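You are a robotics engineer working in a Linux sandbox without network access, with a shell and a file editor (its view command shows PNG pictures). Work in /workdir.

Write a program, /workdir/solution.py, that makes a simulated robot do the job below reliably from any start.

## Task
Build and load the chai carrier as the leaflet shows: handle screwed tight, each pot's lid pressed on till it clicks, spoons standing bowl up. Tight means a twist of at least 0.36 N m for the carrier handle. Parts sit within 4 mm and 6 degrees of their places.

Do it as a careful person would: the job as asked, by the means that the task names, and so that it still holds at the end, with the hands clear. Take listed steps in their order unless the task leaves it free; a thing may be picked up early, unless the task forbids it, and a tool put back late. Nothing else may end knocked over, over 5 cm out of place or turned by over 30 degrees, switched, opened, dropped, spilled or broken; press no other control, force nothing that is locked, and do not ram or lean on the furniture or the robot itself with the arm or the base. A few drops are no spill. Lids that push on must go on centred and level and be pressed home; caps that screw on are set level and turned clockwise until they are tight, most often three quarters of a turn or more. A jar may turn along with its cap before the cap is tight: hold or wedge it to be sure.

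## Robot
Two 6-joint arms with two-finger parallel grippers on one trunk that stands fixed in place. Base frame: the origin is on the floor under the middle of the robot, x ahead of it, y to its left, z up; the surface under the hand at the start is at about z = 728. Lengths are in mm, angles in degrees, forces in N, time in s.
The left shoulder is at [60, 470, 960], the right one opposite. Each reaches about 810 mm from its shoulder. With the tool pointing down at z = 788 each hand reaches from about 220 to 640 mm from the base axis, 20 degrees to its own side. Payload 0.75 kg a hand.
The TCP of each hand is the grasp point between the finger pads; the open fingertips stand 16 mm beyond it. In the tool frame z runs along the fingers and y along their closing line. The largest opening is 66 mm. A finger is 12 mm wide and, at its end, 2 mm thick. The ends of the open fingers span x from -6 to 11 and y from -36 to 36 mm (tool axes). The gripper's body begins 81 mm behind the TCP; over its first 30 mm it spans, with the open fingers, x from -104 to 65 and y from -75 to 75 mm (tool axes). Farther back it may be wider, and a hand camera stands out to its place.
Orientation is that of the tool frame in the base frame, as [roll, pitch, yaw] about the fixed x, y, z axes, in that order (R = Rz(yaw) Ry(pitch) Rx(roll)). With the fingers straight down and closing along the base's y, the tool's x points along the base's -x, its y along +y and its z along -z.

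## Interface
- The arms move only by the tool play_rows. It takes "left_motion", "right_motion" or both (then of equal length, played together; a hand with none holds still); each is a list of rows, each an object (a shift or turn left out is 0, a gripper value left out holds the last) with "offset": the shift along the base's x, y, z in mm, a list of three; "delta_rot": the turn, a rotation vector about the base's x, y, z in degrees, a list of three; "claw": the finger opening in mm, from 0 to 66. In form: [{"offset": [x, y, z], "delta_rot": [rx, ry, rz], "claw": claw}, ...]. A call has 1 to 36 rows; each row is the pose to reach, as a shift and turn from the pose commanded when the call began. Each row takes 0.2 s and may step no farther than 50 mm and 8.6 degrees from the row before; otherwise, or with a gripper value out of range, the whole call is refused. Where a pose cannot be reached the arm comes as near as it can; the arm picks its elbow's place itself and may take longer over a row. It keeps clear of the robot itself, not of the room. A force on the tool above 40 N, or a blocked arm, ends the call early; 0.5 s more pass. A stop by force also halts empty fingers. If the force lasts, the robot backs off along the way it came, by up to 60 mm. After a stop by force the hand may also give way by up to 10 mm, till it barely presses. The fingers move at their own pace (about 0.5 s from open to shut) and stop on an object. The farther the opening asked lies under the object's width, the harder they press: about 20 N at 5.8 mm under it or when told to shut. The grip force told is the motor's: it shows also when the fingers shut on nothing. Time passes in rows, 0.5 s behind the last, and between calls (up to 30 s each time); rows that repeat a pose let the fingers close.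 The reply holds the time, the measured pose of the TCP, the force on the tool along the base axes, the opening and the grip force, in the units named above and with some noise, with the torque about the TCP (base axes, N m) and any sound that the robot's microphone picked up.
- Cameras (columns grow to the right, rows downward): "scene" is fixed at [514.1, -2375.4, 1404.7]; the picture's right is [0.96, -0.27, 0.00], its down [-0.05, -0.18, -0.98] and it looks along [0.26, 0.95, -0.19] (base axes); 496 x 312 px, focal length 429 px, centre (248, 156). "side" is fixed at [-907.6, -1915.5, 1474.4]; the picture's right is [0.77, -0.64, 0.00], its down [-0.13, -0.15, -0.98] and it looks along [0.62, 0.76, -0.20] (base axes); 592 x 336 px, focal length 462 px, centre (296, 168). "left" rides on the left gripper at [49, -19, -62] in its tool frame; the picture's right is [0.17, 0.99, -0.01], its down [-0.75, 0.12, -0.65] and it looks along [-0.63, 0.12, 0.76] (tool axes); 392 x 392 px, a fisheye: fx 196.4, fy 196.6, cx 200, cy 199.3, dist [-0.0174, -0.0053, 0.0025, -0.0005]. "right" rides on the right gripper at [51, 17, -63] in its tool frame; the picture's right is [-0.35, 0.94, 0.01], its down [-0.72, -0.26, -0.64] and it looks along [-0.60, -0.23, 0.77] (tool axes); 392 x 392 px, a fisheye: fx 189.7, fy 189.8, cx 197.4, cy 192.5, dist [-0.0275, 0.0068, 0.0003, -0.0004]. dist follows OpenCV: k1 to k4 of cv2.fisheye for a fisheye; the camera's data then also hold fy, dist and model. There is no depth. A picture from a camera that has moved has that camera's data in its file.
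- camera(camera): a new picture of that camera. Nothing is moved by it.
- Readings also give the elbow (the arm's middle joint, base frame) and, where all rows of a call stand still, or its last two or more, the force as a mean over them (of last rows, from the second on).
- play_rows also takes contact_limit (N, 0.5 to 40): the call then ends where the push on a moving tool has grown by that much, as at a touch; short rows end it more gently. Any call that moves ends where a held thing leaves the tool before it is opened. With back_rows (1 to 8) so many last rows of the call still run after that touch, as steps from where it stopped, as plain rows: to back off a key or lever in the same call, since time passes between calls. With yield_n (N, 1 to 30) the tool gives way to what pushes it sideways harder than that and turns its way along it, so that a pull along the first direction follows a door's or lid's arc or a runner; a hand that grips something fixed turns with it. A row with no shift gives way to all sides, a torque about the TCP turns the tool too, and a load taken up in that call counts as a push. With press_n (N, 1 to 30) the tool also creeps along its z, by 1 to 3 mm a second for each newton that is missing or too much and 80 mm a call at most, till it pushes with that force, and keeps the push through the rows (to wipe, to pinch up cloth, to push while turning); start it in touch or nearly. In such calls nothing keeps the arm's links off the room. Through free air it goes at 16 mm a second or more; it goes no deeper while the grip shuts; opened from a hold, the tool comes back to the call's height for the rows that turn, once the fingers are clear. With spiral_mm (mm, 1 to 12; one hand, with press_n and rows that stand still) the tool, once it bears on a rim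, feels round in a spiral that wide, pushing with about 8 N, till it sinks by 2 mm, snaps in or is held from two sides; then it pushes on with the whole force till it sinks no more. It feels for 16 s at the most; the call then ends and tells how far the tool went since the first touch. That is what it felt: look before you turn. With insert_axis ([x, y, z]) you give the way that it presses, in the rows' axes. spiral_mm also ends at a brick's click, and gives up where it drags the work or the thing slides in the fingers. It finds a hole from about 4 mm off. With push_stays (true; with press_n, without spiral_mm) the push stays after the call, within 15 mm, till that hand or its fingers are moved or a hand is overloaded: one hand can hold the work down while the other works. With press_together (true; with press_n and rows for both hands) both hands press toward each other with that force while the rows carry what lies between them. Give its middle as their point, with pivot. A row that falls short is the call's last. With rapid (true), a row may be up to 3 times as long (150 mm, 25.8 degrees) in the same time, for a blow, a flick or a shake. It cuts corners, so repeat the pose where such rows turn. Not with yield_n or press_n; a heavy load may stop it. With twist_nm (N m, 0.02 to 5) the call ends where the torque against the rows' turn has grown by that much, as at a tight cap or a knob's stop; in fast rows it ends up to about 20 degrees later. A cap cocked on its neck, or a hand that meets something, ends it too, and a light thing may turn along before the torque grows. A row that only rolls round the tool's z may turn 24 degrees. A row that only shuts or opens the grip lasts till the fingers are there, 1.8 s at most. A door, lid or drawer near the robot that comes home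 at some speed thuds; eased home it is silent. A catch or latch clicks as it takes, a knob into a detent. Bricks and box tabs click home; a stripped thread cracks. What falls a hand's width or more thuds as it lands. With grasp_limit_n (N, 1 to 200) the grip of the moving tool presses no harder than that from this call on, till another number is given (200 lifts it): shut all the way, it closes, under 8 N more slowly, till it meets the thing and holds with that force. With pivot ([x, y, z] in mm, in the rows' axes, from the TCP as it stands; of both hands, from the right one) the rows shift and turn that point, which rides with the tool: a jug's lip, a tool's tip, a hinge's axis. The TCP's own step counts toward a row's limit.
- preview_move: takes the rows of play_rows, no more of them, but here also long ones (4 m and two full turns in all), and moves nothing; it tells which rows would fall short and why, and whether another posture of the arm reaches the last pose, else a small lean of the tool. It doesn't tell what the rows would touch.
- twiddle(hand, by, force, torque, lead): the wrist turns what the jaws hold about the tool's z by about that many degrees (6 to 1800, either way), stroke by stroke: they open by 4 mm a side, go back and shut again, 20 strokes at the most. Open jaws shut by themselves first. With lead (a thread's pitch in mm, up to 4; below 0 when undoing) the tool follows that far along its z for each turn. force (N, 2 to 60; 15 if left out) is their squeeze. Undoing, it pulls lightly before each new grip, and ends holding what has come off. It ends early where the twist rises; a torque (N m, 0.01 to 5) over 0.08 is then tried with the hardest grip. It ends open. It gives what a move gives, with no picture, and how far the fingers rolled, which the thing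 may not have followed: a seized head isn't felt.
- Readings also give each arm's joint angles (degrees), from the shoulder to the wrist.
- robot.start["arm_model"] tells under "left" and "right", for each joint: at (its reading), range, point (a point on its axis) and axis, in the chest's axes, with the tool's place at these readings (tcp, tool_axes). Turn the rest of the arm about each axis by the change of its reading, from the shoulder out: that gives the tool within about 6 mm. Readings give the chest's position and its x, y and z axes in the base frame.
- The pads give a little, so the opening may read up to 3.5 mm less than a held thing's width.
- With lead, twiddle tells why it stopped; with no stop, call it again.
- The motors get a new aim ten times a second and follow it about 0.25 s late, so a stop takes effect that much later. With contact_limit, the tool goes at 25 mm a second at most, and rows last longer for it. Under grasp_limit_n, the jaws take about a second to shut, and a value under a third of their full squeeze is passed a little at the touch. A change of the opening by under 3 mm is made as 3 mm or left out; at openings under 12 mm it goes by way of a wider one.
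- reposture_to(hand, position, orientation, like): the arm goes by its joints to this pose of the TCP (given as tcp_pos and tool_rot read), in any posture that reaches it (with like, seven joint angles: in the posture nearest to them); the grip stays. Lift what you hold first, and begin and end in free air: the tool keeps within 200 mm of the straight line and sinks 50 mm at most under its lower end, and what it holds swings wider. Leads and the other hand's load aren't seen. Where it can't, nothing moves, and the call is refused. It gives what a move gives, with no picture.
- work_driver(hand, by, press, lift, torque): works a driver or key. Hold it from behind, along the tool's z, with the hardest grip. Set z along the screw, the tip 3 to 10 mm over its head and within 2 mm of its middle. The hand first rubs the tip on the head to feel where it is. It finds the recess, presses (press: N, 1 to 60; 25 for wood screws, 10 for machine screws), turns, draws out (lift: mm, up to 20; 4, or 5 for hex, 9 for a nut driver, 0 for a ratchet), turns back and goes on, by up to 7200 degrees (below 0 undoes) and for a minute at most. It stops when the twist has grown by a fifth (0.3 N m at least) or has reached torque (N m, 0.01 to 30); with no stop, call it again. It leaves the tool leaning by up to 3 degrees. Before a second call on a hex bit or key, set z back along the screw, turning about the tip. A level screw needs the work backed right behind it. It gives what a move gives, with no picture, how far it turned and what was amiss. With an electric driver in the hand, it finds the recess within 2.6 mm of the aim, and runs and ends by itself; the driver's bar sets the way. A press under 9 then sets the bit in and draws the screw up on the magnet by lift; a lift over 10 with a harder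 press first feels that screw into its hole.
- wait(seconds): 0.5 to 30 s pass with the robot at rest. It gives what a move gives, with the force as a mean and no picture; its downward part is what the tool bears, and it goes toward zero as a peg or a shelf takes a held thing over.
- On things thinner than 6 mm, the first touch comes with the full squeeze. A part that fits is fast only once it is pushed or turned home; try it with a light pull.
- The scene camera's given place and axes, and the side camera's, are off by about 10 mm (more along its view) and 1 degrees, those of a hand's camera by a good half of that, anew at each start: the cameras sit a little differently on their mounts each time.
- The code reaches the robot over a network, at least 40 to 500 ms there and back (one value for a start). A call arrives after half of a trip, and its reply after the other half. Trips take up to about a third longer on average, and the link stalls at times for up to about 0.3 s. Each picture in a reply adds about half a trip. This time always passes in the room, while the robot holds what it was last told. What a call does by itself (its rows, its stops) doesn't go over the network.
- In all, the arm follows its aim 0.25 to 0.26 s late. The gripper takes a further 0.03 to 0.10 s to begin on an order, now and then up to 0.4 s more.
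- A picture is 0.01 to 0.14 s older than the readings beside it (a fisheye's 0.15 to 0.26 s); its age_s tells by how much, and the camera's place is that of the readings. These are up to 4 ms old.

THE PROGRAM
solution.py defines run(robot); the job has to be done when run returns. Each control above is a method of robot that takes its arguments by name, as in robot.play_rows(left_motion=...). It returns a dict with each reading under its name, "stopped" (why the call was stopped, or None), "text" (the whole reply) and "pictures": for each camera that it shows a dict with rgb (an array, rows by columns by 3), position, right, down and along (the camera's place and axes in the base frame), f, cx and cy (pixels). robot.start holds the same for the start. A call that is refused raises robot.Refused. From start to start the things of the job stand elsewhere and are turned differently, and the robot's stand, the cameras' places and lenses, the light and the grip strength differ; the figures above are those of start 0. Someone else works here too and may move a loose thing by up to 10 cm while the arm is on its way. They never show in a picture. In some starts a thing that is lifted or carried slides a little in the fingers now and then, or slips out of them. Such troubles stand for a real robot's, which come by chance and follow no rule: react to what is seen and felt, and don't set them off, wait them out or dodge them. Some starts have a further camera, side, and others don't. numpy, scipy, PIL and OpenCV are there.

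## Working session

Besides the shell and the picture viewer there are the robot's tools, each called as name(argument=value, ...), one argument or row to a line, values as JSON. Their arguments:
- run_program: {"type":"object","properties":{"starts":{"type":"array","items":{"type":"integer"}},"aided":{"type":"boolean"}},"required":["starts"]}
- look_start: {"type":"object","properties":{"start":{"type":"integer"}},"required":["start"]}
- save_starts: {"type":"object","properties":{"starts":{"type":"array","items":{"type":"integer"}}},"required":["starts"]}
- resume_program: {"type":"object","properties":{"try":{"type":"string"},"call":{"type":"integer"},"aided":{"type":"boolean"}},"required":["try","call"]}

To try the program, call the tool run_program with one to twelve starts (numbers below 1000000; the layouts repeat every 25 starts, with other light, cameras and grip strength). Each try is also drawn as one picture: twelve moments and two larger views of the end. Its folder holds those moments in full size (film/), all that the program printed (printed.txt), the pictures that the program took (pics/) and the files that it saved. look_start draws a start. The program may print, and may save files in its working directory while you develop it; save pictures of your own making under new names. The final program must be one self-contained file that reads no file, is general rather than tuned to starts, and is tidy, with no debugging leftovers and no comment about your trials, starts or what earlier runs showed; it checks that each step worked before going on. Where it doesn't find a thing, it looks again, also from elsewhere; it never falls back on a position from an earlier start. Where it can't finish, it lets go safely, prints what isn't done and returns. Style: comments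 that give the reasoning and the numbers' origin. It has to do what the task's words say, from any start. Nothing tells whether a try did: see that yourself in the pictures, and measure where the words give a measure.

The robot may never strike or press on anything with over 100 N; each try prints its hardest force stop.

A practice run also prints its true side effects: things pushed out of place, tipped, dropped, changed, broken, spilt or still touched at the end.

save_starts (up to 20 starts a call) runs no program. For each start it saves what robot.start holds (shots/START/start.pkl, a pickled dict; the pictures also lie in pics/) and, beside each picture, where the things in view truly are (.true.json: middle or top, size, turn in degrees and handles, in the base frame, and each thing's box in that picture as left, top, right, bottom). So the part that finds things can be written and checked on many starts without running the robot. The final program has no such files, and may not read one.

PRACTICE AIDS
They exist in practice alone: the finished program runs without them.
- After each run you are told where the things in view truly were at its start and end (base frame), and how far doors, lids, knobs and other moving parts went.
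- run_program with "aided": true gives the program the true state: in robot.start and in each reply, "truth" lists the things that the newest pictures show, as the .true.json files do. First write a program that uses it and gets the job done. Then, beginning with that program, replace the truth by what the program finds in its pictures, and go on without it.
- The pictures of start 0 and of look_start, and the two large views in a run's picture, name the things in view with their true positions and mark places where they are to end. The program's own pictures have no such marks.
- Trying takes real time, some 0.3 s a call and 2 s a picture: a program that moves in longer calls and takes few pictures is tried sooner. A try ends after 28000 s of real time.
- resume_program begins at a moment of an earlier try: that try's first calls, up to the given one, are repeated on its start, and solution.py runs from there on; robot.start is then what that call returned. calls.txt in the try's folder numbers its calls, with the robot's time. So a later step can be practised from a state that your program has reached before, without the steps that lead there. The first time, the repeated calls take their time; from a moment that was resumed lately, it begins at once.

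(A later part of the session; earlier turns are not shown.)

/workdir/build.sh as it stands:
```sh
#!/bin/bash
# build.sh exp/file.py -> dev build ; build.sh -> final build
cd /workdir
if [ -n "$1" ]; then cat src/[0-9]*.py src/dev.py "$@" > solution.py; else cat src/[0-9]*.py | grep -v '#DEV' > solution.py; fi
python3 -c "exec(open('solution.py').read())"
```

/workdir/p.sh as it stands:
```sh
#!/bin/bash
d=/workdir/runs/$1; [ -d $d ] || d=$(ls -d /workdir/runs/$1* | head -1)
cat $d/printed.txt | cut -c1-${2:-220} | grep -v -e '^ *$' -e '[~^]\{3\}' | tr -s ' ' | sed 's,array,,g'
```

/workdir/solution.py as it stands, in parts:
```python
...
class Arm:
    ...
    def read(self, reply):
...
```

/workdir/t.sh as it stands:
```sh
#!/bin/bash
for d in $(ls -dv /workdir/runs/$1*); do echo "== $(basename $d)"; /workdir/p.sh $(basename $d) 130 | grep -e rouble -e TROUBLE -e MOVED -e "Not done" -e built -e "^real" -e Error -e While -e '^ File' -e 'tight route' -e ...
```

run_program(
  starts=[1009,460059,340244,470001,480027,490053,500085,510111,520137,530163,540189,550216],
  aided=true,
)

```text
start 1009: the program ran to its end; ended at 1812 s after 948 calls; force stops 0; side effects: none; picture: runs/094_start1009/film.png
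truly, at the start (base frame, mm): carrier base middle [550.0, -30.0, 744.0], turned -94.0 degrees; spacer sleeve middle [406.0, -405.0, 733.0], turned -26.0 degrees; ring plate middle [360.0, 3.0, 733.0], turned 98.0 degrees; cutting glass middle [688.0, -280.0, 759.0], turned -16.0 degrees; cutting glass middle [341.0, 313.0, 759.0], turned 90.0 degrees; cutting glass middle [420.0, 250.0, 759.0], turned -4.0 degrees; cutting glass middle [435.0, 325.0, 759.0], turned 7.0 degrees; cutting glass middle [535.0, -276.0, 759.0], turned -39.0 degrees; cutting glass middle [518.0, 289.0, 759.0], turned 143.0 degrees; white sugar pot middle [322.0, 228.0, 751.0], turned -159.0 degrees; green fennel pot middle [550.0, 219.0, 751.0], turned -176.0 degrees; stirring spoon middle [299.0, -287.0, 782.0], turned -179.0 degrees; stirring spoon middle [324.0, -320.0, 782.0], turned 131.0 degrees; carrier handle middle [315.0, -440.0, 728.0], turned -116.0 degrees; white pot lid middle [444.0, -359.0, 729.0], turned 38.0 degrees; green pot lid middle [406.0, -216.0, 729.0], turned 100.0 degrees
truly, at the end (base frame, mm): carrier base middle [540.0, -26.0, 744.0], turned -94.0 degrees; ring plate middle [540.0, -25.0, 756.0], turned 87.0 degrees; cutting glass middle [497.0, -72.0, 764.0], turned 31.0 degrees; cutting glass middle [506.0, 106.0, 764.0], turned 17.0 degrees; cutting glass middle [583.0, 22.0, 764.0], turned 173.0 degrees; cutting glass middle [587.0, 101.0, 764.0], turned -35.0 degrees; cutting glass middle [576.0, -78.0, 764.0], turned -22.0 degrees; cutting glass middle [503.0, 27.0, 764.0], turned 11.0 degrees; white sugar pot middle [571.0, -155.0, 756.0], turned 16.0 degrees; green fennel pot middle [492.0, -150.0, 756.0], turned 69.0 degrees; stirring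 spoon middle [484.0, -21.0, 781.0], turned 135.0 degrees; stirring spoon middle [595.0, -30.0, 781.0], turned 121.0 degrees; carrier handle middle [540.0, -26.0, 829.0], turned -153.0 degrees; white pot lid middle [571.0, -155.0, 796.0], turned 62.0 degrees; green pot lid middle [492.0, -150.0, 796.0], turned 90.0 degrees; spoon block middle [298.0, -279.0, 734.0], turned -94.0 degrees

start 460059: the program ran to its end; ended at 2032 s after 1073 calls; force stops 0; side effects: none; picture: runs/094_start460059/film.png
truly, at the start (base frame, mm): carrier base middle [550.0, -30.0, 745.0], turned -94.0 degrees; spacer sleeve middle [406.0, -405.0, 734.0], turned -26.0 degrees; ring plate middle [360.0, 3.0, 734.0], turned 98.0 degrees; cutting glass middle [688.0, -280.0, 760.0], turned -16.0 degrees; cutting glass middle [341.0, 313.0, 760.0], turned 90.0 degrees; cutting glass middle [420.0, 250.0, 760.0], turned -4.0 degrees; cutting glass middle [435.0, 325.0, 760.0], turned 7.0 degrees; cutting glass middle [535.0, -276.0, 760.0], turned -39.0 degrees; cutting glass middle [518.0, 289.0, 760.0], turned 143.0 degrees; white sugar pot middle [322.0, 228.0, 752.0], turned -159.0 degrees; green fennel pot middle [550.0, 219.0, 752.0], turned -176.0 degrees; stirring spoon middle [299.0, -287.0, 783.0], turned -179.0 degrees; stirring spoon middle [324.0, -320.0, 783.0], turned 131.0 degrees; carrier handle middle [315.0, -440.0, 729.0], turned -116.0 degrees; white pot lid middle [444.0, -359.0, 730.0], turned 38.0 degrees; green pot lid middle [406.0, -216.0, 730.0], turned 100.0 degrees
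truly, at the end (base frame, mm): carrier base middle [538.0, -24.0, 745.0], turned -95.0 degrees; ring plate middle [537.0, -23.0, 757.0], turned 84.0 degrees; cutting glass middle [492.0, -69.0, 765.0], turned 29.0 degrees; cutting glass middle [509.0, 107.0, 765.0], turned 15.0 degrees; cutting glass middle [580.0, 22.0, 765.0], turned 161.0 degrees; cutting glass middle [588.0, 100.0, 765.0], turned -37.0 degrees; cutting glass middle [572.0, -79.0, 765.0], turned -24.0 degrees; cutting glass middle [503.0, 29.0, 765.0], turned 9.0 degrees; white sugar pot middle [565.0, -153.0, 757.0], turned -21.0 degrees; green fennel pot middle [484.0, -148.0, 757.0], turned -163.0 degrees; stirring spoon middle [479.0, -19.0, 782.0], turned 129.0 degrees; stirring spoon middle [595.0, -30.0, 782.0], turned 72.0 degrees; carrier handle middle [538.0, -24.0, 829.0], turned -163.0 degrees; white pot lid middle [565.0, -153.0, 796.0], turned 61.0 degrees; green pot lid middle [484.0, -148.0, 796.0], turned 94.0 degrees; spoon block middle [300.0, -277.0, 735.0], turned -93.0 degrees

start 340244: the program ran to its end; ended at 1744 s after 997 calls; force stops 0; side effects: none; picture: runs/094_start340244/film.png
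truly, at the start (base frame, mm): carrier base middle [569.0, 105.0, 747.0], turned -95.0 degrees; spacer sleeve middle [420.0, -238.0, 736.0], turned 127.0 degrees; ring plate middle [369.0, 122.0, 736.0], turned -93.0 degrees; cutting glass middle [731.0, 309.0, 762.0], turned -52.0 degrees; cutting glass middle [434.0, 418.0, 762.0], turned -110.0 degrees; cutting glass middle [537.0, 321.0, 762.0], turned -83.0 degrees; cutting glass middle [516.0, 399.0, 762.0], turned -165.0 degrees; cutting glass middle [362.0, 349.0, 762.0], turned -117.0 degrees; cutting glass middle [358.0, -162.0, 762.0], turned -16.0 degrees; white sugar pot middle [612.0, -135.0, 754.0], turned -22.0 degrees; green fennel pot middle [642.0, 363.0, 754.0], turned 102.0 degrees; stirring spoon middle [276.0, -191.0, 785.0], turned 179.0 degrees; stirring spoon middle [270.0, -232.0, 785.0], turned -61.0 degrees; carrier handle middle [542.0, -268.0, 733.0], turned 152.0 degrees; white pot lid middle [609.0, -257.0, 732.0], turned -19.0 degrees; green pot lid middle [433.0, -119.0, 732.0], turned 8.0 degrees
truly, at the end (base frame, mm): carrier base middle [562.0, 103.0, 747.0], turned -92.0 degrees; spacer sleeve middle [562.0, 103.0, 741.0], turned -164.0 degrees; ring plate middle [561.0, 103.0, 759.0], turned 88.0 degrees; cutting glass middle [525.0, 233.0, 767.0], turned 133.0 degrees; cutting glass middle [606.0, 230.0, 767.0], turned -163.0 degrees; cutting glass middle [520.0, 55.0, 767.0], turned -99.0 degrees; cutting glass middle [525.0, 152.0, 767.0], turned -9.0 degrees; cutting glass middle [603.0, 151.0, 767.0], turned 1.0 degrees; cutting glass middle [598.0, 50.0, 767.0], turned -47.0 degrees; white sugar pot middle [595.0, -29.0, 759.0], turned 38.0 degrees; green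 fennel pot middle [514.0, -24.0, 759.0], turned 20.0 degrees; stirring spoon middle [504.0, 104.0, 784.0], turned -9.0 degrees; stirring spoon middle [621.0, 101.0, 784.0], turned -78.0 degrees; carrier handle middle [562.0, 103.0, 832.0], turned -170.0 degrees; white pot lid middle [595.0, -29.0, 799.0], turned 24.0 degrees; green pot lid middle [514.0, -24.0, 799.0], turned 6.0 degrees

start 470001: the program ran to its end; ended at 1637 s after 900 calls; force stops 0; side effects: none; picture: runs/094_start470001/film.png
truly, at the start (base frame, mm): carrier base middle [566.0, -40.0, 743.0], turned -84.0 degrees; spacer sleeve middle [516.0, -291.0, 732.0], turned -34.0 degrees; ring plate middle [379.0, -43.0, 733.0], turned 92.0 degrees; cutting glass middle [344.0, 206.0, 758.0], turned -131.0 degrees; cutting glass middle [715.0, -369.0, 758.0], turned -26.0 degrees; cutting glass middle [532.0, 194.0, 758.0], turned 2.0 degrees; cutting glass middle [480.0, 296.0, 758.0], turned -136.0 degrees; cutting glass middle [419.0, -254.0, 758.0], turned -137.0 degrees; cutting glass middle [610.0, 317.0, 758.0], turned 9.0 degrees; white sugar pot middle [645.0, 257.0, 750.0], turned -180.0 degrees; green fennel pot middle [300.0, 313.0, 750.0], turned -36.0 degrees; stirring spoon middle [345.0, -321.0, 781.0], turned -37.0 degrees; stirring spoon middle [352.0, -362.0, 781.0], turned -47.0 degrees; carrier handle middle [347.0, -403.0, 727.0], turned 73.0 degrees; white pot lid middle [477.0, -378.0, 729.0], turned -88.0 degrees; green pot lid middle [654.0, -319.0, 729.0], turned 172.0 degrees
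truly, at the end (base frame, mm): carrier base middle [554.0, -44.0, 743.0], turned -86.0 degrees; ring plate middle [554.0, -45.0, 755.0], turned 95.0 degrees; cutting glass middle [510.0, 2.0, 763.0], turned 64.0 degrees; cutting glass middle [599.0, -91.0, 763.0], turned 108.0 degrees; cutting glass middle [589.0, 9.0, 763.0], turned -113.0 degrees; cutting glass middle [583.0, 86.0, 763.0], turned -171.0 degrees; cutting glass middle [517.0, -97.0, 763.0], turned 37.0 degrees; cutting glass middle [502.0, 79.0, 763.0], turned 4.0 degrees; white sugar pot middle [604.0, -170.0, 755.0], turned -125.0 degrees; green fennel pot middle [524.0, -177.0, 755.0], turned -62.0 degrees; stirring spoon middle [496.0, -48.0, 780.0], turned 15.0 degrees; stirring spoon middle [615.0, -41.0, 780.0], turned -49.0 degrees; carrier handle middle [554.0, -44.0, 828.0], turned -161.0 degrees; white pot lid middle [604.0, -170.0, 795.0], turned -58.0 degrees; green pot lid middle [524.0, -177.0, 795.0], turned -93.0 degrees; spoon block middle [342.0, -314.0, 733.0], turned -81.0 degrees

start 480027: the program ran to its end; ended at 1083 s after 713 calls; force stops 0; side effects: none; picture: runs/094_start480027/film.png
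truly, at the start (base frame, mm): carrier base middle [524.0, 489.0, 761.0], turned -90.0 degrees; spacer sleeve middle [588.0, 239.0, 750.0], turned -115.0 degrees; ring plate middle [324.0, 495.0, 750.0], turned -78.0 degrees; cutting glass middle [284.0, 728.0, 776.0], turned 20.0 degrees; cutting glass middle [323.0, 845.0, 776.0], turned -142.0 degrees; cutting glass middle [651.0, 257.0, 776.0], turned -90.0 degrees; cutting glass middle [205.0, 702.0, 776.0], turned -158.0 degrees; cutting glass middle [490.0, 776.0, 776.0], turned 129.0 degrees; cutting glass middle [216.0, 781.0, 776.0], turned 36.0 degrees; white sugar pot middle [386.0, 706.0, 768.0], turned 117.0 degrees; green fennel pot middle [485.0, 210.0, 768.0], turned 114.0 degrees; stirring spoon middle [368.0, 216.0, 799.0], turned -83.0 degrees; stirring spoon middle [373.0, 172.0, 799.0], turned -92.0 degrees; carrier handle middle [328.0, 233.0, 748.0], turned -57.0 degrees; white pot lid middle [500.0, 125.0, 746.0], turned 162.0 degrees; green pot lid middle [636.0, 173.0, 746.0], turned -169.0 degrees
truly, at the end (base frame, mm): carrier base middle [521.0, 488.0, 761.0], turned -93.0 degrees; spacer sleeve middle [520.0, 488.0, 755.0], turned -118.0 degrees; ring plate middle [521.0, 487.0, 773.0], turned -94.0 degrees; cutting glass middle [563.0, 535.0, 781.0], turned 106.0 degrees; cutting glass middle [490.0, 617.0, 781.0], turned -156.0 degrees; cutting glass middle [557.0, 436.0, 781.0], turned 138.0 degrees; cutting glass middle [477.0, 441.0, 781.0], turned 36.0 degrees; cutting glass middle [569.0, 612.0, 781.0], turned 165.0 degrees; cutting glass middle [484.0, 539.0, 781.0], turned 115.0 degrees; white sugar pot middle [552.0, 357.0, 773.0], turned 31.0 degrees; green fennel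 pot middle [472.0, 361.0, 773.0], turned 68.0 degrees; stirring spoon middle [462.0, 494.0, 798.0], turned 18.0 degrees; stirring spoon middle [580.0, 486.0, 798.0], turned 31.0 degrees; carrier handle middle [521.0, 488.0, 845.0], turned 151.0 degrees; white pot lid middle [552.0, 357.0, 812.0], turned -156.0 degrees; green pot lid middle [472.0, 361.0, 812.0], turned 117.0 degrees

start 490053: the program ran to its end; ended at 1581 s after 905 calls; force stops 0; side effects: none; picture: runs/094_start490053/film.png
truly, at the start (base frame, mm): carrier base middle [553.0, 61.0, 762.0], turned -95.0 degrees; spacer sleeve middle [363.0, -213.0, 751.0], turned 31.0 degrees; ring plate middle [371.0, 29.0, 752.0], turned 88.0 degrees; cutting glass middle [533.0, -258.0, 777.0], turned 163.0 degrees; cutting glass middle [350.0, 363.0, 777.0], turned 156.0 degrees; cutting glass middle [490.0, 310.0, 777.0], turned 127.0 degrees; cutting glass middle [326.0, 268.0, 777.0], turned 10.0 degrees; cutting glass middle [694.0, 359.0, 777.0], turned 107.0 degrees; cutting glass middle [570.0, 382.0, 777.0], turned 102.0 degrees; white sugar pot middle [420.0, 380.0, 769.0], turned 6.0 degrees; green fennel pot middle [425.0, -199.0, 769.0], turned 153.0 degrees; stirring spoon middle [297.0, -239.0, 800.0], turned 24.0 degrees; stirring spoon middle [314.0, -282.0, 800.0], turned -60.0 degrees; carrier handle middle [276.0, -210.0, 811.0], turned -129.0 degrees; white pot lid middle [646.0, -297.0, 748.0], turned -79.0 degrees; green pot lid middle [410.0, -313.0, 748.0], turned -75.0 degrees
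truly, at the end (base frame, mm): carrier base middle [549.0, 63.0, 762.0], turned -90.0 degrees; spacer sleeve middle [550.0, 62.0, 756.0], turned 163.0 degrees; ring plate middle [549.0, 62.0, 774.0], turned 89.0 degrees; cutting glass middle [587.0, 14.0, 782.0], turned 142.0 degrees; cutting glass middle [508.0, 113.0, 782.0], turned 33.0 degrees; cutting glass middle [590.0, 111.0, 782.0], turned -43.0 degrees; cutting glass middle [508.0, 13.0, 782.0], turned -20.0 degrees; cutting glass middle [508.0, 190.0, 782.0], turned -23.0 degrees; cutting glass middle [589.0, 190.0, 782.0], turned 52.0 degrees; white sugar pot middle [588.0, -65.0, 774.0], turned 124.0 degrees; green fennel pot middle [507.0, -66.0, 774.0], turned 153.0 degrees; stirring spoon middle [494.0, 61.0, 799.0], turned -29.0 degrees; stirring spoon middle [610.0, 62.0, 799.0], turned -79.0 degrees; carrier handle middle [549.0, 63.0, 847.0], turned -142.0 degrees; white pot lid middle [588.0, -65.0, 814.0], turned -73.0 degrees; green pot lid middle [507.0, -66.0, 814.0], turned -56.0 degrees

start 500085: the program ran to its end; ended at 1638 s after 942 calls; force stops 0; side effects: none; picture: runs/094_start500085/film.png
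truly, at the start (base frame, mm): carrier base middle [538.0, 106.0, 759.0], turned -79.0 degrees; spacer sleeve middle [479.0, -290.0, 748.0], turned -127.0 degrees; ring plate middle [350.0, 88.0, 748.0], turned -76.0 degrees; cutting glass middle [305.0, 299.0, 773.0], turned -41.0 degrees; cutting glass middle [585.0, -160.0, 773.0], turned 18.0 degrees; cutting glass middle [224.0, 388.0, 773.0], turned 0.0 degrees; cutting glass middle [393.0, 355.0, 773.0], turned 146.0 degrees; cutting glass middle [548.0, 398.0, 773.0], turned 7.0 degrees; cutting glass middle [614.0, 505.0, 773.0], turned -144.0 degrees; white sugar pot middle [418.0, 458.0, 766.0], turned -132.0 degrees; green fennel pot middle [428.0, -318.0, 766.0], turned -53.0 degrees; stirring spoon middle [398.0, -167.0, 797.0], turned -104.0 degrees; stirring spoon middle [404.0, -208.0, 797.0], turned -5.0 degrees; carrier handle middle [450.0, -222.0, 743.0], turned 136.0 degrees; white pot lid middle [685.0, -229.0, 744.0], turned 57.0 degrees; green pot lid middle [570.0, -250.0, 744.0], turned 86.0 degrees
truly, at the end (base frame, mm): carrier base middle [534.0, 112.0, 759.0], turned -76.0 degrees; spacer sleeve middle [535.0, 112.0, 753.0], turned -10.0 degrees; ring plate middle [534.0, 112.0, 771.0], turned 104.0 degrees; cutting glass middle [508.0, 53.0, 778.0], turned -108.0 degrees; cutting glass middle [585.0, 74.0, 778.0], turned 71.0 degrees; cutting glass middle [481.0, 152.0, 778.0], turned 173.0 degrees; cutting glass middle [560.0, 170.0, 778.0], turned -101.0 degrees; cutting glass middle [543.0, 246.0, 778.0], turned -36.0 degrees; cutting glass middle [464.0, 228.0, 778.0], turned 179.0 degrees; white sugar pot middle [601.0, -3.0, 771.0], turned -109.0 degrees; green fennel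 pot middle [524.0, -23.0, 771.0], turned 61.0 degrees; stirring spoon middle [591.0, 127.0, 796.0], turned -171.0 degrees; stirring spoon middle [477.0, 97.0, 796.0], turned 4.0 degrees; carrier handle middle [534.0, 112.0, 843.0], turned -168.0 degrees; white pot lid middle [601.0, -3.0, 810.0], turned 130.0 degrees; green pot lid middle [524.0, -23.0, 810.0], turned 119.0 degrees

start 510111: the program ran to its end; ended at 1660 s after 977 calls; force stops 0; side effects: none; picture: runs/094_start510111/film.png
truly, at the start (base frame, mm): carrier base middle [561.0, 24.0, 757.0], turned -92.0 degrees; spacer sleeve middle [465.0, -287.0, 746.0], turned 77.0 degrees; ring plate middle [384.0, 39.0, 746.0], turned 85.0 degrees; cutting glass middle [512.0, 280.0, 771.0], turned -39.0 degrees; cutting glass middle [525.0, -236.0, 771.0], turned -79.0 degrees; cutting glass middle [456.0, -198.0, 771.0], turned 89.0 degrees; cutting glass middle [498.0, 367.0, 771.0], turned -174.0 degrees; cutting glass middle [617.0, 256.0, 771.0], turned 100.0 degrees; cutting glass middle [356.0, 370.0, 771.0], turned -121.0 degrees; white sugar pot middle [690.0, 334.0, 764.0], turned -16.0 degrees; green fennel pot middle [360.0, 263.0, 764.0], turned -153.0 degrees; stirring spoon middle [350.0, -304.0, 795.0], turned -55.0 degrees; stirring spoon middle [335.0, -345.0, 795.0], turned -36.0 degrees; carrier handle middle [315.0, -246.0, 741.0], turned 138.0 degrees; white pot lid middle [546.0, -310.0, 742.0], turned 3.0 degrees; green pot lid middle [654.0, -292.0, 742.0], turned -13.0 degrees
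truly, at the end (base frame, mm): carrier base middle [558.0, 27.0, 757.0], turned -89.0 degrees; spacer sleeve middle [559.0, 27.0, 751.0], turned 38.0 degrees; ring plate middle [558.0, 27.0, 769.0], turned 91.0 degrees; cutting glass middle [517.0, 76.0, 776.0], turned -137.0 degrees; cutting glass middle [599.0, -21.0, 776.0], turned -98.0 degrees; cutting glass middle [521.0, -24.0, 776.0], turned -140.0 degrees; cutting glass middle [595.0, 157.0, 776.0], turned 138.0 degrees; cutting glass middle [599.0, 78.0, 776.0], turned -18.0 degrees; cutting glass middle [514.0, 154.0, 776.0], turned 130.0 degrees; white sugar pot middle [602.0, -100.0, 769.0], turned -74.0 degrees; green fennel pot middle [521.0, -103.0, 769.0], turned -83.0 degrees; stirring spoon middle [617.0, 30.0, 794.0], turned 109.0 degrees; stirring spoon middle [498.0, 26.0, 794.0], turned 142.0 degrees; carrier handle middle [558.0, 27.0, 841.0], turned -167.0 degrees; white pot lid middle [602.0, -100.0, 808.0], turned 35.0 degrees; green pot lid middle [521.0, -103.0, 808.0], turned 57.0 degrees

start 520137: the program ran to its end; ended at 1649 s after 928 calls; force stops 0; side effects: none; picture: runs/094_start520137/film.png
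truly, at the start (base frame, mm): carrier base middle [555.0, 8.0, 761.0], turned -80.0 degrees; spacer sleeve middle [431.0, -396.0, 750.0], turned -127.0 degrees; ring plate middle [360.0, -7.0, 751.0], turned 99.0 degrees; cutting glass middle [330.0, 217.0, 776.0], turned 150.0 degrees; cutting glass middle [357.0, 328.0, 776.0], turned 14.0 degrees; cutting glass middle [434.0, 242.0, 776.0], turned -159.0 degrees; cutting glass middle [250.0, 322.0, 776.0], turned -171.0 degrees; cutting glass middle [472.0, 321.0, 776.0], turned 152.0 degrees; cutting glass middle [557.0, 275.0, 776.0], turned -164.0 degrees; white sugar pot middle [362.0, -448.0, 768.0], turned 66.0 degrees; green fennel pot middle [443.0, -285.0, 768.0], turned -156.0 degrees; stirring spoon middle [359.0, -290.0, 799.0], turned -71.0 degrees; stirring spoon middle [373.0, -332.0, 799.0], turned -87.0 degrees; carrier handle middle [545.0, -282.0, 745.0], turned 121.0 degrees; white pot lid middle [624.0, -202.0, 747.0], turned 176.0 degrees; green pot lid middle [584.0, -362.0, 747.0], turned -99.0 degrees
truly, at the end (base frame, mm): carrier base middle [538.0, -4.0, 761.0], turned -88.0 degrees; spacer sleeve middle [538.0, -4.0, 755.0], turned 49.0 degrees; ring plate middle [538.0, -4.0, 774.0], turned 92.0 degrees; cutting glass middle [581.0, -53.0, 781.0], turned -158.0 degrees; cutting glass middle [573.0, 126.0, 781.0], turned -15.0 degrees; cutting glass middle [500.0, -55.0, 781.0], turned 123.0 degrees; cutting glass middle [491.0, 122.0, 781.0], turned 91.0 degrees; cutting glass middle [495.0, 43.0, 781.0], turned -14.0 degrees; cutting glass middle [576.0, 47.0, 781.0], turned 9.0 degrees; white sugar pot middle [583.0, -132.0, 773.0], turned 119.0 degrees; green fennel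 pot middle [502.0, -136.0, 773.0], turned -84.0 degrees; stirring spoon middle [478.0, -7.0, 798.0], turned 134.0 degrees; stirring spoon middle [594.0, -1.0, 798.0], turned -101.0 degrees; carrier handle middle [538.0, -4.0, 846.0], turned 51.0 degrees; white pot lid middle [583.0, -132.0, 813.0], turned 136.0 degrees; green pot lid middle [502.0, -136.0, 813.0], turned -29.0 degrees

start 530163: the program ran to its end; ended at 1743 s after 983 calls; force stops 0; side effects: none; picture: runs/094_start530163/film.png
truly, at the start (base frame, mm): carrier base middle [613.0, -72.0, 753.0], turned -88.0 degrees; spacer sleeve middle [532.0, -438.0, 742.0], turned -170.0 degrees; ring plate middle [414.0, -65.0, 743.0], turned 93.0 degrees; cutting glass middle [464.0, -344.0, 768.0], turned -84.0 degrees; cutting glass middle [379.0, 260.0, 768.0], turned -111.0 degrees; cutting glass middle [587.0, 151.0, 768.0], turned -74.0 degrees; cutting glass middle [483.0, 257.0, 768.0], turned -91.0 degrees; cutting glass middle [758.0, 284.0, 768.0], turned 18.0 degrees; cutting glass middle [389.0, 162.0, 768.0], turned -13.0 degrees; white sugar pot middle [537.0, -308.0, 760.0], turned -169.0 degrees; green fennel pot middle [493.0, 167.0, 760.0], turned 142.0 degrees; stirring spoon middle [390.0, -358.0, 791.0], turned -109.0 degrees; stirring spoon middle [388.0, -400.0, 791.0], turned 18.0 degrees; carrier handle middle [328.0, -359.0, 739.0], turned 159.0 degrees; white pot lid middle [613.0, -431.0, 739.0], turned -111.0 degrees; green pot lid middle [698.0, -289.0, 739.0], turned -38.0 degrees
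truly, at the end (base frame, mm): carrier base middle [603.0, -72.0, 753.0], turned -88.0 degrees; ring plate middle [602.0, -72.0, 766.0], turned 92.0 degrees; cutting glass middle [643.0, -123.0, 773.0], turned 158.0 degrees; cutting glass middle [560.0, -24.0, 773.0], turned 82.0 degrees; cutting glass middle [641.0, -22.0, 773.0], turned -101.0 degrees; cutting glass middle [639.0, 59.0, 773.0], turned -119.0 degrees; cutting glass middle [559.0, 56.0, 773.0], turned 11.0 degrees; cutting glass middle [562.0, -124.0, 773.0], turned -60.0 degrees; white sugar pot middle [646.0, -200.0, 765.0], turned -137.0 degrees; green fennel pot middle [564.0, -200.0, 765.0], turned -103.0 degrees; stirring spoon middle [659.0, -69.0, 790.0], turned 70.0 degrees; stirring spoon middle [544.0, -73.0, 790.0], turned 26.0 degrees; carrier handle middle [603.0, -72.0, 838.0], turned -155.0 degrees; white pot lid middle [646.0, -200.0, 805.0], turned -66.0 degrees; green pot lid middle [564.0, -200.0, 805.0], turned 76.0 degrees; spoon block middle [390.0, -350.0, 743.0], turned -90.0 degrees

start 540189: the program ran to its end; ended at 1674 s after 962 calls; force stops 0; side effects: none; picture: runs/094_start540189/film.png
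truly, at the start (base frame, mm): carrier base middle [567.0, 1.0, 749.0], turned -63.0 degrees; spacer sleeve middle [645.0, -403.0, 738.0], turned 68.0 degrees; ring plate middle [375.0, -47.0, 739.0], turned -70.0 degrees; cutting glass middle [521.0, -382.0, 764.0], turned -159.0 degrees; cutting glass middle [294.0, 250.0, 764.0], turned -129.0 degrees; cutting glass middle [623.0, 258.0, 764.0], turned 19.0 degrees; cutting glass middle [546.0, -271.0, 764.0], turned -155.0 degrees; cutting glass middle [500.0, 265.0, 764.0], turned 49.0 degrees; cutting glass middle [301.0, 169.0, 764.0], turned -8.0 degrees; white sugar pot middle [372.0, 244.0, 756.0], turned -65.0 degrees; green fennel pot middle [556.0, 341.0, 756.0], turned 108.0 degrees; stirring spoon middle [399.0, -323.0, 787.0], turned -92.0 degrees; stirring spoon middle [407.0, -367.0, 787.0], turned 164.0 degrees; carrier handle middle [396.0, -466.0, 733.0], turned -114.0 degrees; white pot lid middle [716.0, -340.0, 735.0], turned 99.0 degrees; green pot lid middle [670.0, -231.0, 735.0], turned -135.0 degrees
truly, at the end (base frame, mm): carrier base middle [555.0, 1.0, 749.0], turned -69.0 degrees; ring plate middle [555.0, 0.0, 762.0], turned -69.0 degrees; cutting glass middle [608.0, -34.0, 769.0], turned -169.0 degrees; cutting glass middle [499.0, 31.0, 769.0], turned 81.0 degrees; cutting glass middle [471.0, 105.0, 769.0], turned -21.0 degrees; cutting glass middle [534.0, -61.0, 769.0], turned -64.0 degrees; cutting glass middle [545.0, 134.0, 769.0], turned 30.0 degrees; cutting glass middle [574.0, 61.0, 769.0], turned -156.0 degrees; white sugar pot middle [636.0, -107.0, 761.0], turned -14.0 degrees; green fennel pot middle [562.0, -135.0, 761.0], turned 117.0 degrees; stirring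 spoon middle [611.0, 20.0, 786.0], turned 102.0 degrees; stirring spoon middle [502.0, -19.0, 786.0], turned -147.0 degrees; carrier handle middle [555.0, 1.0, 834.0], turned 61.0 degrees; white pot lid middle [636.0, -107.0, 801.0], turned -151.0 degrees; green pot lid middle [562.0, -135.0, 801.0], turned 148.0 degrees; spoon block middle [397.0, -314.0, 739.0], turned -79.0 degrees

start 550216: the program ran to its end; ended at 1547 s after 922 calls; force stops 0; side effects: none; picture: runs/094_start550216/film.png
truly, at the start (base frame, mm): carrier base middle [544.0, 133.0, 759.0], turned -86.0 degrees; spacer sleeve middle [568.0, -253.0, 748.0], turned 34.0 degrees; ring plate middle [330.0, 95.0, 748.0], turned 94.0 degrees; cutting glass middle [504.0, -177.0, 773.0], turned -75.0 degrees; cutting glass middle [388.0, 333.0, 773.0], turned 11.0 degrees; cutting glass middle [383.0, 441.0, 773.0], turned 88.0 degrees; cutting glass middle [274.0, 360.0, 773.0], turned -62.0 degrees; cutting glass middle [624.0, 402.0, 773.0], turned -37.0 degrees; cutting glass middle [589.0, -105.0, 773.0], turned 14.0 degrees; white sugar pot middle [505.0, 340.0, 766.0], turned -94.0 degrees; green fennel pot middle [494.0, 448.0, 766.0], turned 167.0 degrees; stirring spoon middle [354.0, -178.0, 797.0], turned -77.0 degrees; stirring spoon middle [367.0, -220.0, 797.0], turned -14.0 degrees; carrier handle middle [386.0, -283.0, 742.0], turned -67.0 degrees; white pot lid middle [429.0, -152.0, 744.0], turned -137.0 degrees; green pot lid middle [674.0, -218.0, 744.0], turned 66.0 degrees
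truly, at the end (base frame, mm): carrier base middle [534.0, 140.0, 759.0], turned -79.0 degrees; spacer sleeve middle [535.0, 140.0, 752.0], turned 146.0 degrees; ring plate middle [534.0, 140.0, 771.0], turned -79.0 degrees; cutting glass middle [581.0, 100.0, 778.0], turned -63.0 degrees; cutting glass middle [561.0, 197.0, 778.0], turned 143.0 degrees; cutting glass middle [468.0, 259.0, 778.0], turned -20.0 degrees; cutting glass middle [483.0, 182.0, 778.0], turned 129.0 degrees; cutting glass middle [546.0, 273.0, 778.0], turned -84.0 degrees; cutting glass middle [505.0, 83.0, 778.0], turned 46.0 degrees; white sugar pot middle [597.0, 22.0, 771.0], turned -93.0 degrees; green fennel pot middle [519.0, 7.0, 771.0], turned 88.0 degrees; stirring spoon middle [591.0, 152.0, 796.0], turned -93.0 degrees; stirring spoon middle [478.0, 128.0, 796.0], turned 10.0 degrees; carrier handle middle [534.0, 140.0, 843.0], turned -169.0 degrees; white pot lid middle [597.0, 22.0, 810.0], turned -74.0 degrees; green pot lid middle [519.0, 7.0, 810.0], turned 177.0 degrees
```

```bash
cd /workdir; ./t.sh 094 | cut -c1-210; for d in runs/094_*; do echo $d; grep 'missing' $d/printed.txt | tr -s ' ' | cut -c1-160; done
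```

```text
== 094_start1009
[680/118] !!MOVED green fennel pot [550.0, 219.0, 751.0] [572.0, 315.0, 751.0] 0 hands [111, 801]
Trouble with the green pot in its hole: the green pot is not where it should be.
[681/119] TROUBLE Trouble at insert>fetch>pick>grasp>look_closely
The carrier is built and loaded.
real 2776 MB 700 cpu 266
== 094_start340244
The carrier is built and loaded.
real 2561 MB 642 cpu 233
== 094_start460059
The carrier is built and loaded.
real 2912 MB 698 cpu 283
== 094_start470001
[217/66] !!MOVED carrier handle [347.0, -403.0, 727.0] [337.0, -485.0, 727.0] 91 hands [947, 92]
Trouble with the handle screwed on tight: the handle is not where it should be.
[218/67] TROUBLE Trouble at screw_on_handle>insert>fetch>pick>grasp>look_closely
[458/80] !!MOVED leaflet [785.0, -668.0, 848.0] [792.0, -44.0, 848.0] 0 hands [653, 315]
[784/134] !!MOVED stirring spoon [444.0, -35.0, 780.0] [344.0, -321.0, 781.0] 0 hands [774, 76]
The carrier is built and loaded.
real 2579 MB 720 cpu 230
== 094_start480027
[362/56] !!MOVED cutting glass [651.0, 257.0, 776.0] [597.0, 258.0, 776.0] 0 hands [76, 744]
Trouble with glass 1 in its hole: the glass is not where it should be.
[363/57] TROUBLE Trouble at insert>fetch>pick>grasp>look_closely
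The carrier is built and loaded.
real 1505 MB 356 cpu 118
== 094_start490053
[525/90] !!MOVED cutting glass [350.0, 363.0, 777.0] [368.0, 311.0, 777.0] 0 hands [118, 759]
Trouble with glass 4 in its hole: the glass is not where it should be.
[527/91] TROUBLE Trouble at insert>fetch>pick>grasp>look_closely
The carrier is built and loaded.
real 2395 MB 395 cpu 205
== 094_start500085
[536/93] !!MOVED cutting glass [548.0, 398.0, 773.0] [503.0, 471.0, 773.0] 0 hands [109, 918]
Trouble with glass 4 in its hole: the glass is not where it should be.
[537/94] TROUBLE Trouble at insert>fetch>pick>grasp>look_closely
The carrier is built and loaded.
real 2600 MB 679 cpu 272
== 094_start510111
Trouble with glass 6 in its hole: the glass does not sit in its place.
[601/101] TROUBLE Trouble at insert>inspect
Trouble with the near spoon in its hole: the spoon is not where it should be.
[811/138] TROUBLE Trouble at insert>fetch>pick>grasp>look_closely
The carrier is built and loaded.
real 2423 MB 396 cpu 191
== 094_start520137
The carrier is built and loaded.
real 2553 MB 713 cpu 220
== 094_start530163
The carrier is built and loaded.
real 2619 MB 396 cpu 209
== 094_start540189
The carrier is built and loaded.
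real 2669 MB 717 cpu 247
== 094_start550216
The carrier is built and loaded.
real 2436 MB 643 cpu 197
runs/094_start1009
[91/41] missing [] []
runs/094_start340244
[92/41] missing [] []
runs/094_start460059
[91/41] missing [] []
runs/094_start470001
[91/41] missing [] []
runs/094_start480027
[77/34] missing [] [('glass', array([495.9, 767.6, 772.2]), 10), ('glass', array([649.7, 246.3, 772.3]), 11), ('green lid', array([633.1, 162.8, 743.8]), 11), (
runs/094_start490053
[92/41] missing [] []
runs/094_start500085
[91/41] missing [] []
runs/094_start510111
[91/41] missing [] []
runs/094_start520137
[91/41] missing [] []
runs/094_start530163
[91/41] missing [] []
runs/094_start540189
[91/41] missing [] []
runs/094_start550216
[91/41] missing [] [('glass', array([ 598.3, -101.1, 770.9]), 10), ('glass', array([ 513.7, -173.8, 770.6]), 10), ('green lid', array([ 683.5, -213.9, 742.2]), 
```

```bash
cd /workdir && ./build.sh && wc solution.py && grep -n 'DEV\|note(\|record(\|checkpoint\|tsay\|truth' solution.py; awk 'length>120{print FILENAME": "FNR": "length}' solution.py; python3 -m pyflakes solution.py 2>&1 | head; python3 - <<'E'
import re,ast,collections
s=open('/workdir/solution.py').read()
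t=ast.parse(s)
names=collections.Counter(re.findall(r'[A-Za-z_]\w*',s))
for n in ast.walk(t):
    if isinstance(n,(ast.FunctionDef,ast.ClassDef)) and names[n.name]<2: print('unused def',n.name)
    if isinstance(n,ast.Name) and isinstance(n.ctx,ast.Store) and names[n.id]<2: print('unused',n.id)
    if isinstance(n,ast.Attribute) and isinstance(n.ctx,ast.Store) and names[n.attr]<2: print('unused attr',n.attr)
for f in ast.walk(t):
    if isinstance(f,ast.FunctionDef):
        st={n.id for n in ast.walk(f) if isinstance(n,ast.Name) and isinstance(n.ctx,ast.Store)}|{a.arg for a in f.args.args}
        ld={n.id for n in ast.walk(f) if isinstance(n,ast.Name) and isinstance(n.ctx,ast.Load)}
        if st-ld-{'_','self'}: print(f.name,st-ld-{'_','self'})
E
sed -n 1,45p solution.py
```

```text
  2870  19679 147471 solution.py
794:# Calibration. The readings are degrees off the truth, so each arm first measures itself:
python3.13: No module named pyflakes
unused def run
unused attr doubt
"""Builds and loads the chai carrier in the leaflet's order: sleeve, ring plate, handle, six
glasses, two pots, their lids, two spoons.

The arms' readings are off by more than the parts' play, so each arm first calibrates itself on
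the ring plate. The parts are then found by fitting their outlines to the hand cameras' pictures.
Every part is looked at before it is taken, in the fingers, over its seat and once it is there;
after any trouble the hands let go, the table is looked over, and the step is tried again.
"""
import contextlib
import copy
import functools

import cv2
import numpy as np
from scipy import ndimage
from scipy.linalg import block_diag
from scipy.optimize import least_squares
from scipy.spatial import ConvexHull
from scipy.spatial.distance import cdist
from scipy.spatial.transform import Rotation

# --------------------------------------------------------------------------------------
# Geometry. Poses are 4x4 matrices, lengths mm, angles degrees; all helpers broadcast.
# --------------------------------------------------------------------------------------
X, Y, Z = np.eye(3)


def norm(v):
    return np.linalg.norm(v, axis=-1)


def unit(v):
    return v / (norm(v)[..., None] + 1e-12)


def wrap(angle, period=360.0):
    return (angle + period / 2) % period - period / 2


def bearing(v):
    """Direction of a vector seen from above."""
    return np.degrees(np.arctan2(v[..., 1], v[..., 0]))


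def heading(angle):
```

```bash
cd /workdir && grep -n 'doubt' -B4 -A2 src/*.py | cut -c1-170; ./p.sh 094_start510111 200 | sed -n '/CHECKPOINT 9/,/CHECKPOINT 10/p;/CHECKPOINT 16/,/CHECKPOINT 17/p' | cut -c1-200; ./p.sh 094_start510111 200 | grep 'spoon \['
```

```text
src/30_view.py-201-                step = -np.linalg.solve(self.firmness + prior, slope.T @ (trust * miss) + prior @ drift)
src/30_view.py-202-            self.pose = self.pose @ twist(step)
src/30_view.py-203-        self.count, self.in_view = int(seen.sum()), seen.mean()
src/30_view.py-204-        self.share = float(weight @ (np.abs(miss + slope @ step) < 1)) / max(self.count, 1)
src/30_view.py:205:        self.doubt = np.sqrt(np.diag(np.linalg.inv(self.firmness + prior)))
src/30_view.py-206-
src/30_view.py-207-
[570/97] CHECKPOINT 9 clock 929.9 MB 396
[571/97] PLAN glass left True 0.32 7.0 7.0 [ 2.3 -0.8 71.7] [357.3 168.2 731.9]
[573/98] seen glass 2.13 [-0.2 0.1 0.2 -0. 0. -0. ]
[576/98] at [-0.7 0.9 -0.1 0.1 -0.1 0. ]
[577/98] width 51.8 [-0.7 1. 0. 0.1 -0.1 -0.2]
[579/99] hold glass 0.78 87 [-0.4 0.3 -0.5 0. -0. 0. ] 51.8
[582/100] hold glass 0.79 87 [ 0. -0.1 -0. 0. 0. 0. ] 51.8
[582/100] carrier 0.73 238 [-0.4 -0.1 0.8 0.1 0. 0.1]
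[586/100] over [ 0.1 -0.1 3.2]
[587/100] enter 1.0 [-1.9 0.9 -6.9] [ 1.4 -0.2 3.6]
[598/100] down True [2.7 1. 0.8] [(([-130.3, -35.9]), 5.0, 0)]
[601/101] carrier 0.75 252 [ 0.1 -0.2 1.5 0. -0.1 -0. ]
[601/101] INSPECT glass 0.75 2.27 0.66 [3.3 2.2 0.5] 1.27 [(([-130.3, -35.9]), 5.0, 0)]
Trouble with glass 6 in its hole: the glass does not sit in its place.
[601/101] TROUBLE Trouble at insert>inspect
[607/102] carrier 0.88 332 [ 0.1 -0.2 0.8 0. 0. 0.1]
[613/105] looked again []
[614/105] PLAN glass left True 0.59 7.09 7.0 [-2.1 1.2 71.7] [356.7 168.4 731.7]
[616/106] seen glass 2.29 [-0.4 0. 0.5 -0. -0. 0. ]
[618/106] at [-0.3 -0.2 -1.1 -0. 0.2 0.1]
[619/106] width 53.1 [ 0. -0.3 -0.6 0.1 0.1 0.3]
[621/107] hold glass 0.81 86 [ 0.2 0.1 -0.9 -0. 0. -0. ] 53.1
[623/108] hold glass 0.78 86 [-0.1 -0. 0. 0. 0. 0. ] 53.1
[623/108] carrier 0.89 187 [ 0. 0.3 0.7 -0.2 -0.1 -0.1]
[628/108] over [-0.2 -0.6 3.3]
[629/108] enter 1.0 [-0.4 1.4 -6.6] [ 1.9 -1.5 3.5]
[632/108] down True [ 0.6 -0.2 1. ] [(([-128.4, -41.1]), 5.0, 0)]
[635/109] carrier 0.83 181 [ 0.3 -0. 0.9 -0.2 0.1 0. ]
[635/109] INSPECT glass 2.36 2.27 0.71 [ 0.1 -0.7 0.6] 1.0 [(([-128.4, -41.1]), 5.0, 0)]
[635/109] CHECKPOINT 10 clock 1022.9 MB 396
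[807/137] CHECKPOINT 16 clock 1324.5 MB 396
[808/137] PLAN spoon right True 1.05 19.94 20.0 [ 1.1 -0. 87.3] [330.6 40.9 742.2]
[811/138] seen spoon 0.5 [0.4 0. 0. 0. 0.6 0.9]
Trouble with the near spoon in its hole: the spoon is not where it should be.
[811/138] TROUBLE Trouble at insert>fetch>pick>grasp>look_closely
[816/139] carrier 0.83 307 [-1.3 -0.3 1. 0.1 0. 0.1]
[823/142] looked again []
[824/142] PLAN spoon right True 1.02 19.84 20.0 [-1.1 0. 87.3] [330.4 42.1 742. ]
[826/143] seen spoon 1.34 [ 0.2 0.2 -0. -0.3 0.2 0.8]
[830/143] at [ 1.2 -0.3 -0.2 0. 0.2 -0. ]
[831/143] width 4.3 [ 0.7 0.6 -0.3 -0.3 0.1 -0.3]
[833/144] hold spoon 0.87 66 [-0.3 0.4 -0.1 -0. -0.9 -0.7] 4.3
[833/144] SKIRT
[837/145] hold spoon 0.94 66 [-0. -0.1 -0.1 -0. -0.2 -0.1] 4.3
[837/145] carrier 0.91 281 [ 0.5 0.1 1.2 -0.1 -0. -0.1]
[839/145] near 1.84 [ 0.6 -1.3 1.8] [ -8.3 -20.7 -1.1]
[842/145] enter 6.5 [ 0.1 -0.4 -6.4] [3.2 3.9 4.8]
[843/145] enter 16.5 [ -0.3 0.6 -17. ] [1.7 0.4 4.3]
[844/145] down True [-0.5 1.2 0.8] [(([ 0.1, -59.1]), 16.0, 0)]
[847/146] carrier 0.89 238 [ 0. 0.3 1.5 -0.1 0. -0. ]
[847/146] INSPECT spoon 0.63 1.48 0.56 [-2.4 -1.4 -1.4] 1.01 [(([ 2.2, -60. ]), 4.0, 2)]
[847/146] spoon shows 1.29
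[847/146] CHECKPOINT 17 clock 1402.0 MB 396
[91/41] spoon [-22. 0. 6.] 1.66 1.48
[91/41] spoon [22. 0. 6.] 1.81 1.54
[91/41] spoon [-20.7 -30.9 6.4] 0.74 0.42
```

```bash
cd /workdir && for d in runs/094_*; do echo $d; grep 'BOWL\|leans' $d/printed.txt | tr -s ' ' | sed 's/np.float64//g; s/array//g' | cut -c1-140; done
```

```text
runs/094_start1009
[918/159] BOWL 4 4 1.38 [ 2.8 -3.9] [(([ 0.2, 55.1]), 5.0, 3)]
[925/162] BOWL 3 3 1.5 [ 3.3 -4.1] [(([ 3.2, -59.9]), 4.0, 4)]
[945/166] BOWL 3 3 1.61 [-2.6 4. ] [(([ -1.1, -56.2]), 5.0, 3)]
runs/094_start340244
[884/144] BOWL 4 4 1.33 [-3.8 3.8] [(([-2.1, 60. ]), 5.0, 3)]
[910/149] BOWL 4 4 1.23 [ 4.2 -4.3] [(([ 2. , 56.1]), 5.0, 4)]
[934/154] BOWL 4 4 1.21 [-1.2 0.8] [(([-0.1, 59. ]), 5.0, 0)]
[942/157] BOWL 3 3 1.4 [ 3.2 -5.5] [(([ 2.2, -62. ]), 4.0, 4)]
[959/161] BOWL 3 3 1.5 [-4.1 4.5] [(([ -3. , -56.1]), 5.0, 2)]
[976/165] BOWL 3 3 1.35 [ 3.5 -5.2] [(([ 1.1, -61. ]), 4.0, 4)]
[994/169] BOWL 3 3 1.46 [4.5 1. ] [(([ 1., -58.]), 5.0, 3)]
runs/094_start460059
[879/152] BOWL 4 4 1.33 [-4.9 -4.5] [(([-2.8, 55. ]), 4.0, 5)]
[903/157] BOWL 4 4 1.36 [2.9 4.6] [(([ 1.8, 59.4]), 5.0, 3)]
[926/162] BOWL 4 4 1.41 [-0.1 -5.1] [(([ 0.3, 54.2]), 5.0, 3)]
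[950/167] BOWL 4 4 1.33 [-5.9 -4.6] [(([-2.7, 54. ]), 4.0, 4)]
[976/172] BOWL 4 4 1.23 [ 3.2 -4. ] [(([ 2.3, 54.4]), 4.0, 3)]
[1001/177] BOWL 4 4 1.36 [-6.1 1.8] [(([-3.1, 58. ]), 4.0, 4)]
[1026/182] BOWL 4 4 1.46 [-0.3 0.1] [(([ 1. , 57.3]), 5.0, 0)]
[1033/185] BOWL 3 3 1.48 [-5. -3.9] [(([ -3.6, -61.6]), 4.0, 5)]
[1053/189] BOWL 3 3 1.3 [-6. -3.1] [(([ -3.6, -62.5]), 4.0, 6)]
[1070/193] BOWL 3 3 1.52 [ 1.8 -0.9] [(([ 0.2, -59.2]), 5.0, 1)]
runs/094_start470001
[871/150] BOWL 4 4 1.09 [ 2. -0.5] [(([ 1.3, 61.1]), 4.0, 4)]
[879/153] BOWL 3 3 1.29 [ 4.5 -3.8] [(([ 3.8, -60.4]), 5.0, 6)]
[897/157] BOWL 3 3 1.41 [-1.3 1.2] [(([ -0.1, -58.1]), 5.0, 0)]
runs/094_start480027
[704/115] BOWL 2 2 1.51 [-2.6 3.1] [(([-1.1, 59. ]), 4.0, 3)]
[710/118] BOWL 3 3 1.62 [-3.2 -0.5] [(([ -2.9, -59.2]), 5.0, 2)]
runs/094_start490053
[870/152] BOWL 4 4 1.18 [ 5.3 -4.1] [(([ 3., 56.]), 5.0, 5)]
[894/157] BOWL 4 4 1.39 [0.9 2.1] [(([ 1., 61.]), 5.0, 2)]
[902/160] BOWL 3 3 1.69 [3. 3.5] [(([ 2., -55.]), 5.0, 3)]
runs/094_start500085
[889/152] BOWL 4 4 1.33 [ 4.5 -5.2] [(([ 3.4, 54.8]), 4.0, 5)]
[914/157] BOWL 4 4 1.45 [-3.6 2.1] [(([-0.8, 58.9]), 5.0, 2)]
[922/160] BOWL 3 3 1.4 [-4.4 4.1] [(([ -3.8, -56.8]), 4.0, 3)]
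[939/164] BOWL 3 3 1.37 [ 0.3 -1.6] [(([ 0.8, -58.9]), 5.0, 2)]
runs/094_start510111
[924/158] BOWL 4 4 1.31 [ 2.6 -4.4] [(([ 1., 55.]), 4.0, 3)]
[951/163] BOWL 4 4 1.39 [-1.5 3.5] [(([-2., 59.]), 5.0, 2)]
[959/166] BOWL 3 3 1.38 [-5.3 3.3] [(([ -2., -55.]), 4.0, 5)]
[974/170] BOWL 3 3 1.44 [-1.2 -2.8] [(([ -0., -60.]), 4.0, 2)]
runs/094_start520137
[871/146] BOWL 4 4 1.39 [4.6 3.3] [(([ 2.1, 61. ]), 5.0, 4)]
[898/151] BOWL 4 4 1.39 [-1.1 -4.6] [(([-1. , 56.1]), 5.0, 3)]
[906/154] BOWL 3 3 1.46 [ 5.3 -4.9] [(([ 4.9, -61.2]), 5.0, 5)]
[925/158] BOWL 3 3 1.57 [ 0.2 -4.6] [(([ 0.9, -60.1]), 5.0, 2)]
runs/094_start530163
[901/153] BOWL 4 4 1.37 [ 6.1 -4.8] [(([ 3.9, 53.9]), 5.0, 5)]
[924/158] BOWL 4 4 1.31 [-2.4 -2.6] [(([-1. , 56.1]), 5.0, 1)]
[932/161] BOWL 3 3 1.5 [ 6.3 -5.2] [(([ 1.9, -61.1]), 5.0, 6)]
[949/165] BOWL 3 3 1.45 [-4. 4.5] [(([ -2., -57.]), 5.0, 2)]
[964/169] BOWL 3 3 1.5 [ 4.8 -5.9] [(([ 1.8, -62.1]), 4.0, 5)]
[980/173] BOWL 3 3 1.48 [-0.4 1.7] [(([ -1.1, -59. ]), 5.0, 0)]
runs/094_start540189
[878/145] BOWL 3 3 1.52 [ 5.4 -5.1] [(([ 4.6, 53.9]), 4.0, 6)]
[898/149] BOWL 3 3 1.6 [-3. -4.5] [(([-0.8, 53.8]), 5.0, 3)]
[916/153] BOWL 3 3 1.56 [1.7 2.8] [(([ 2.3, 59.1]), 5.0, 3)]
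[924/156] BOWL 3 3 1.32 [5.1 4.3] [(([ 3.8, -57.1]), 5.0, 4)]
[942/160] BOWL 3 3 1.36 [-1.3 -7.4] [(([ 0.1, -61.1]), 5.0, 4)]
[959/164] BOWL 3 3 1.37 [-1.5 4. ] [(([ -0.3, -56.6]), 5.0, 3)]
runs/094_start550216
[872/147] BOWL 4 4 1.42 [ 2. -5.2] [(([ 2.8, 56.5]), 4.0, 4)]
[895/152] BOWL 4 4 1.37 [-1.6 2.9] [(([-0.3, 61.2]), 4.0, 2)]
[903/155] BOWL 3 3 1.66 [ 4. -4.4] [(([ 2.5, -60.6]), 4.0, 4)]
[919/159] BOWL 3 3 1.77 [2.3 0.1] [(([ 1.1, -57.3]), 5.0, 2)]
```

```bash
cd /workdir && sed -i '/self.doubt = /d' src/30_view.py && grep -n doubt src/*.py; ./build.sh && cp solution.py final_095.py && grep -n 'DEV\|note(\|record(\|checkpoint\|resume\|open(' solution.py; python3 -c "print([s%25 for s in (600000,610029,620055,630081,640107,650133,660165,670192,680218,690245,700271,710297)])"
```

```text
[0, 4, 5, 6, 7, 8, 15, 17, 18, 20, 21, 22]
```

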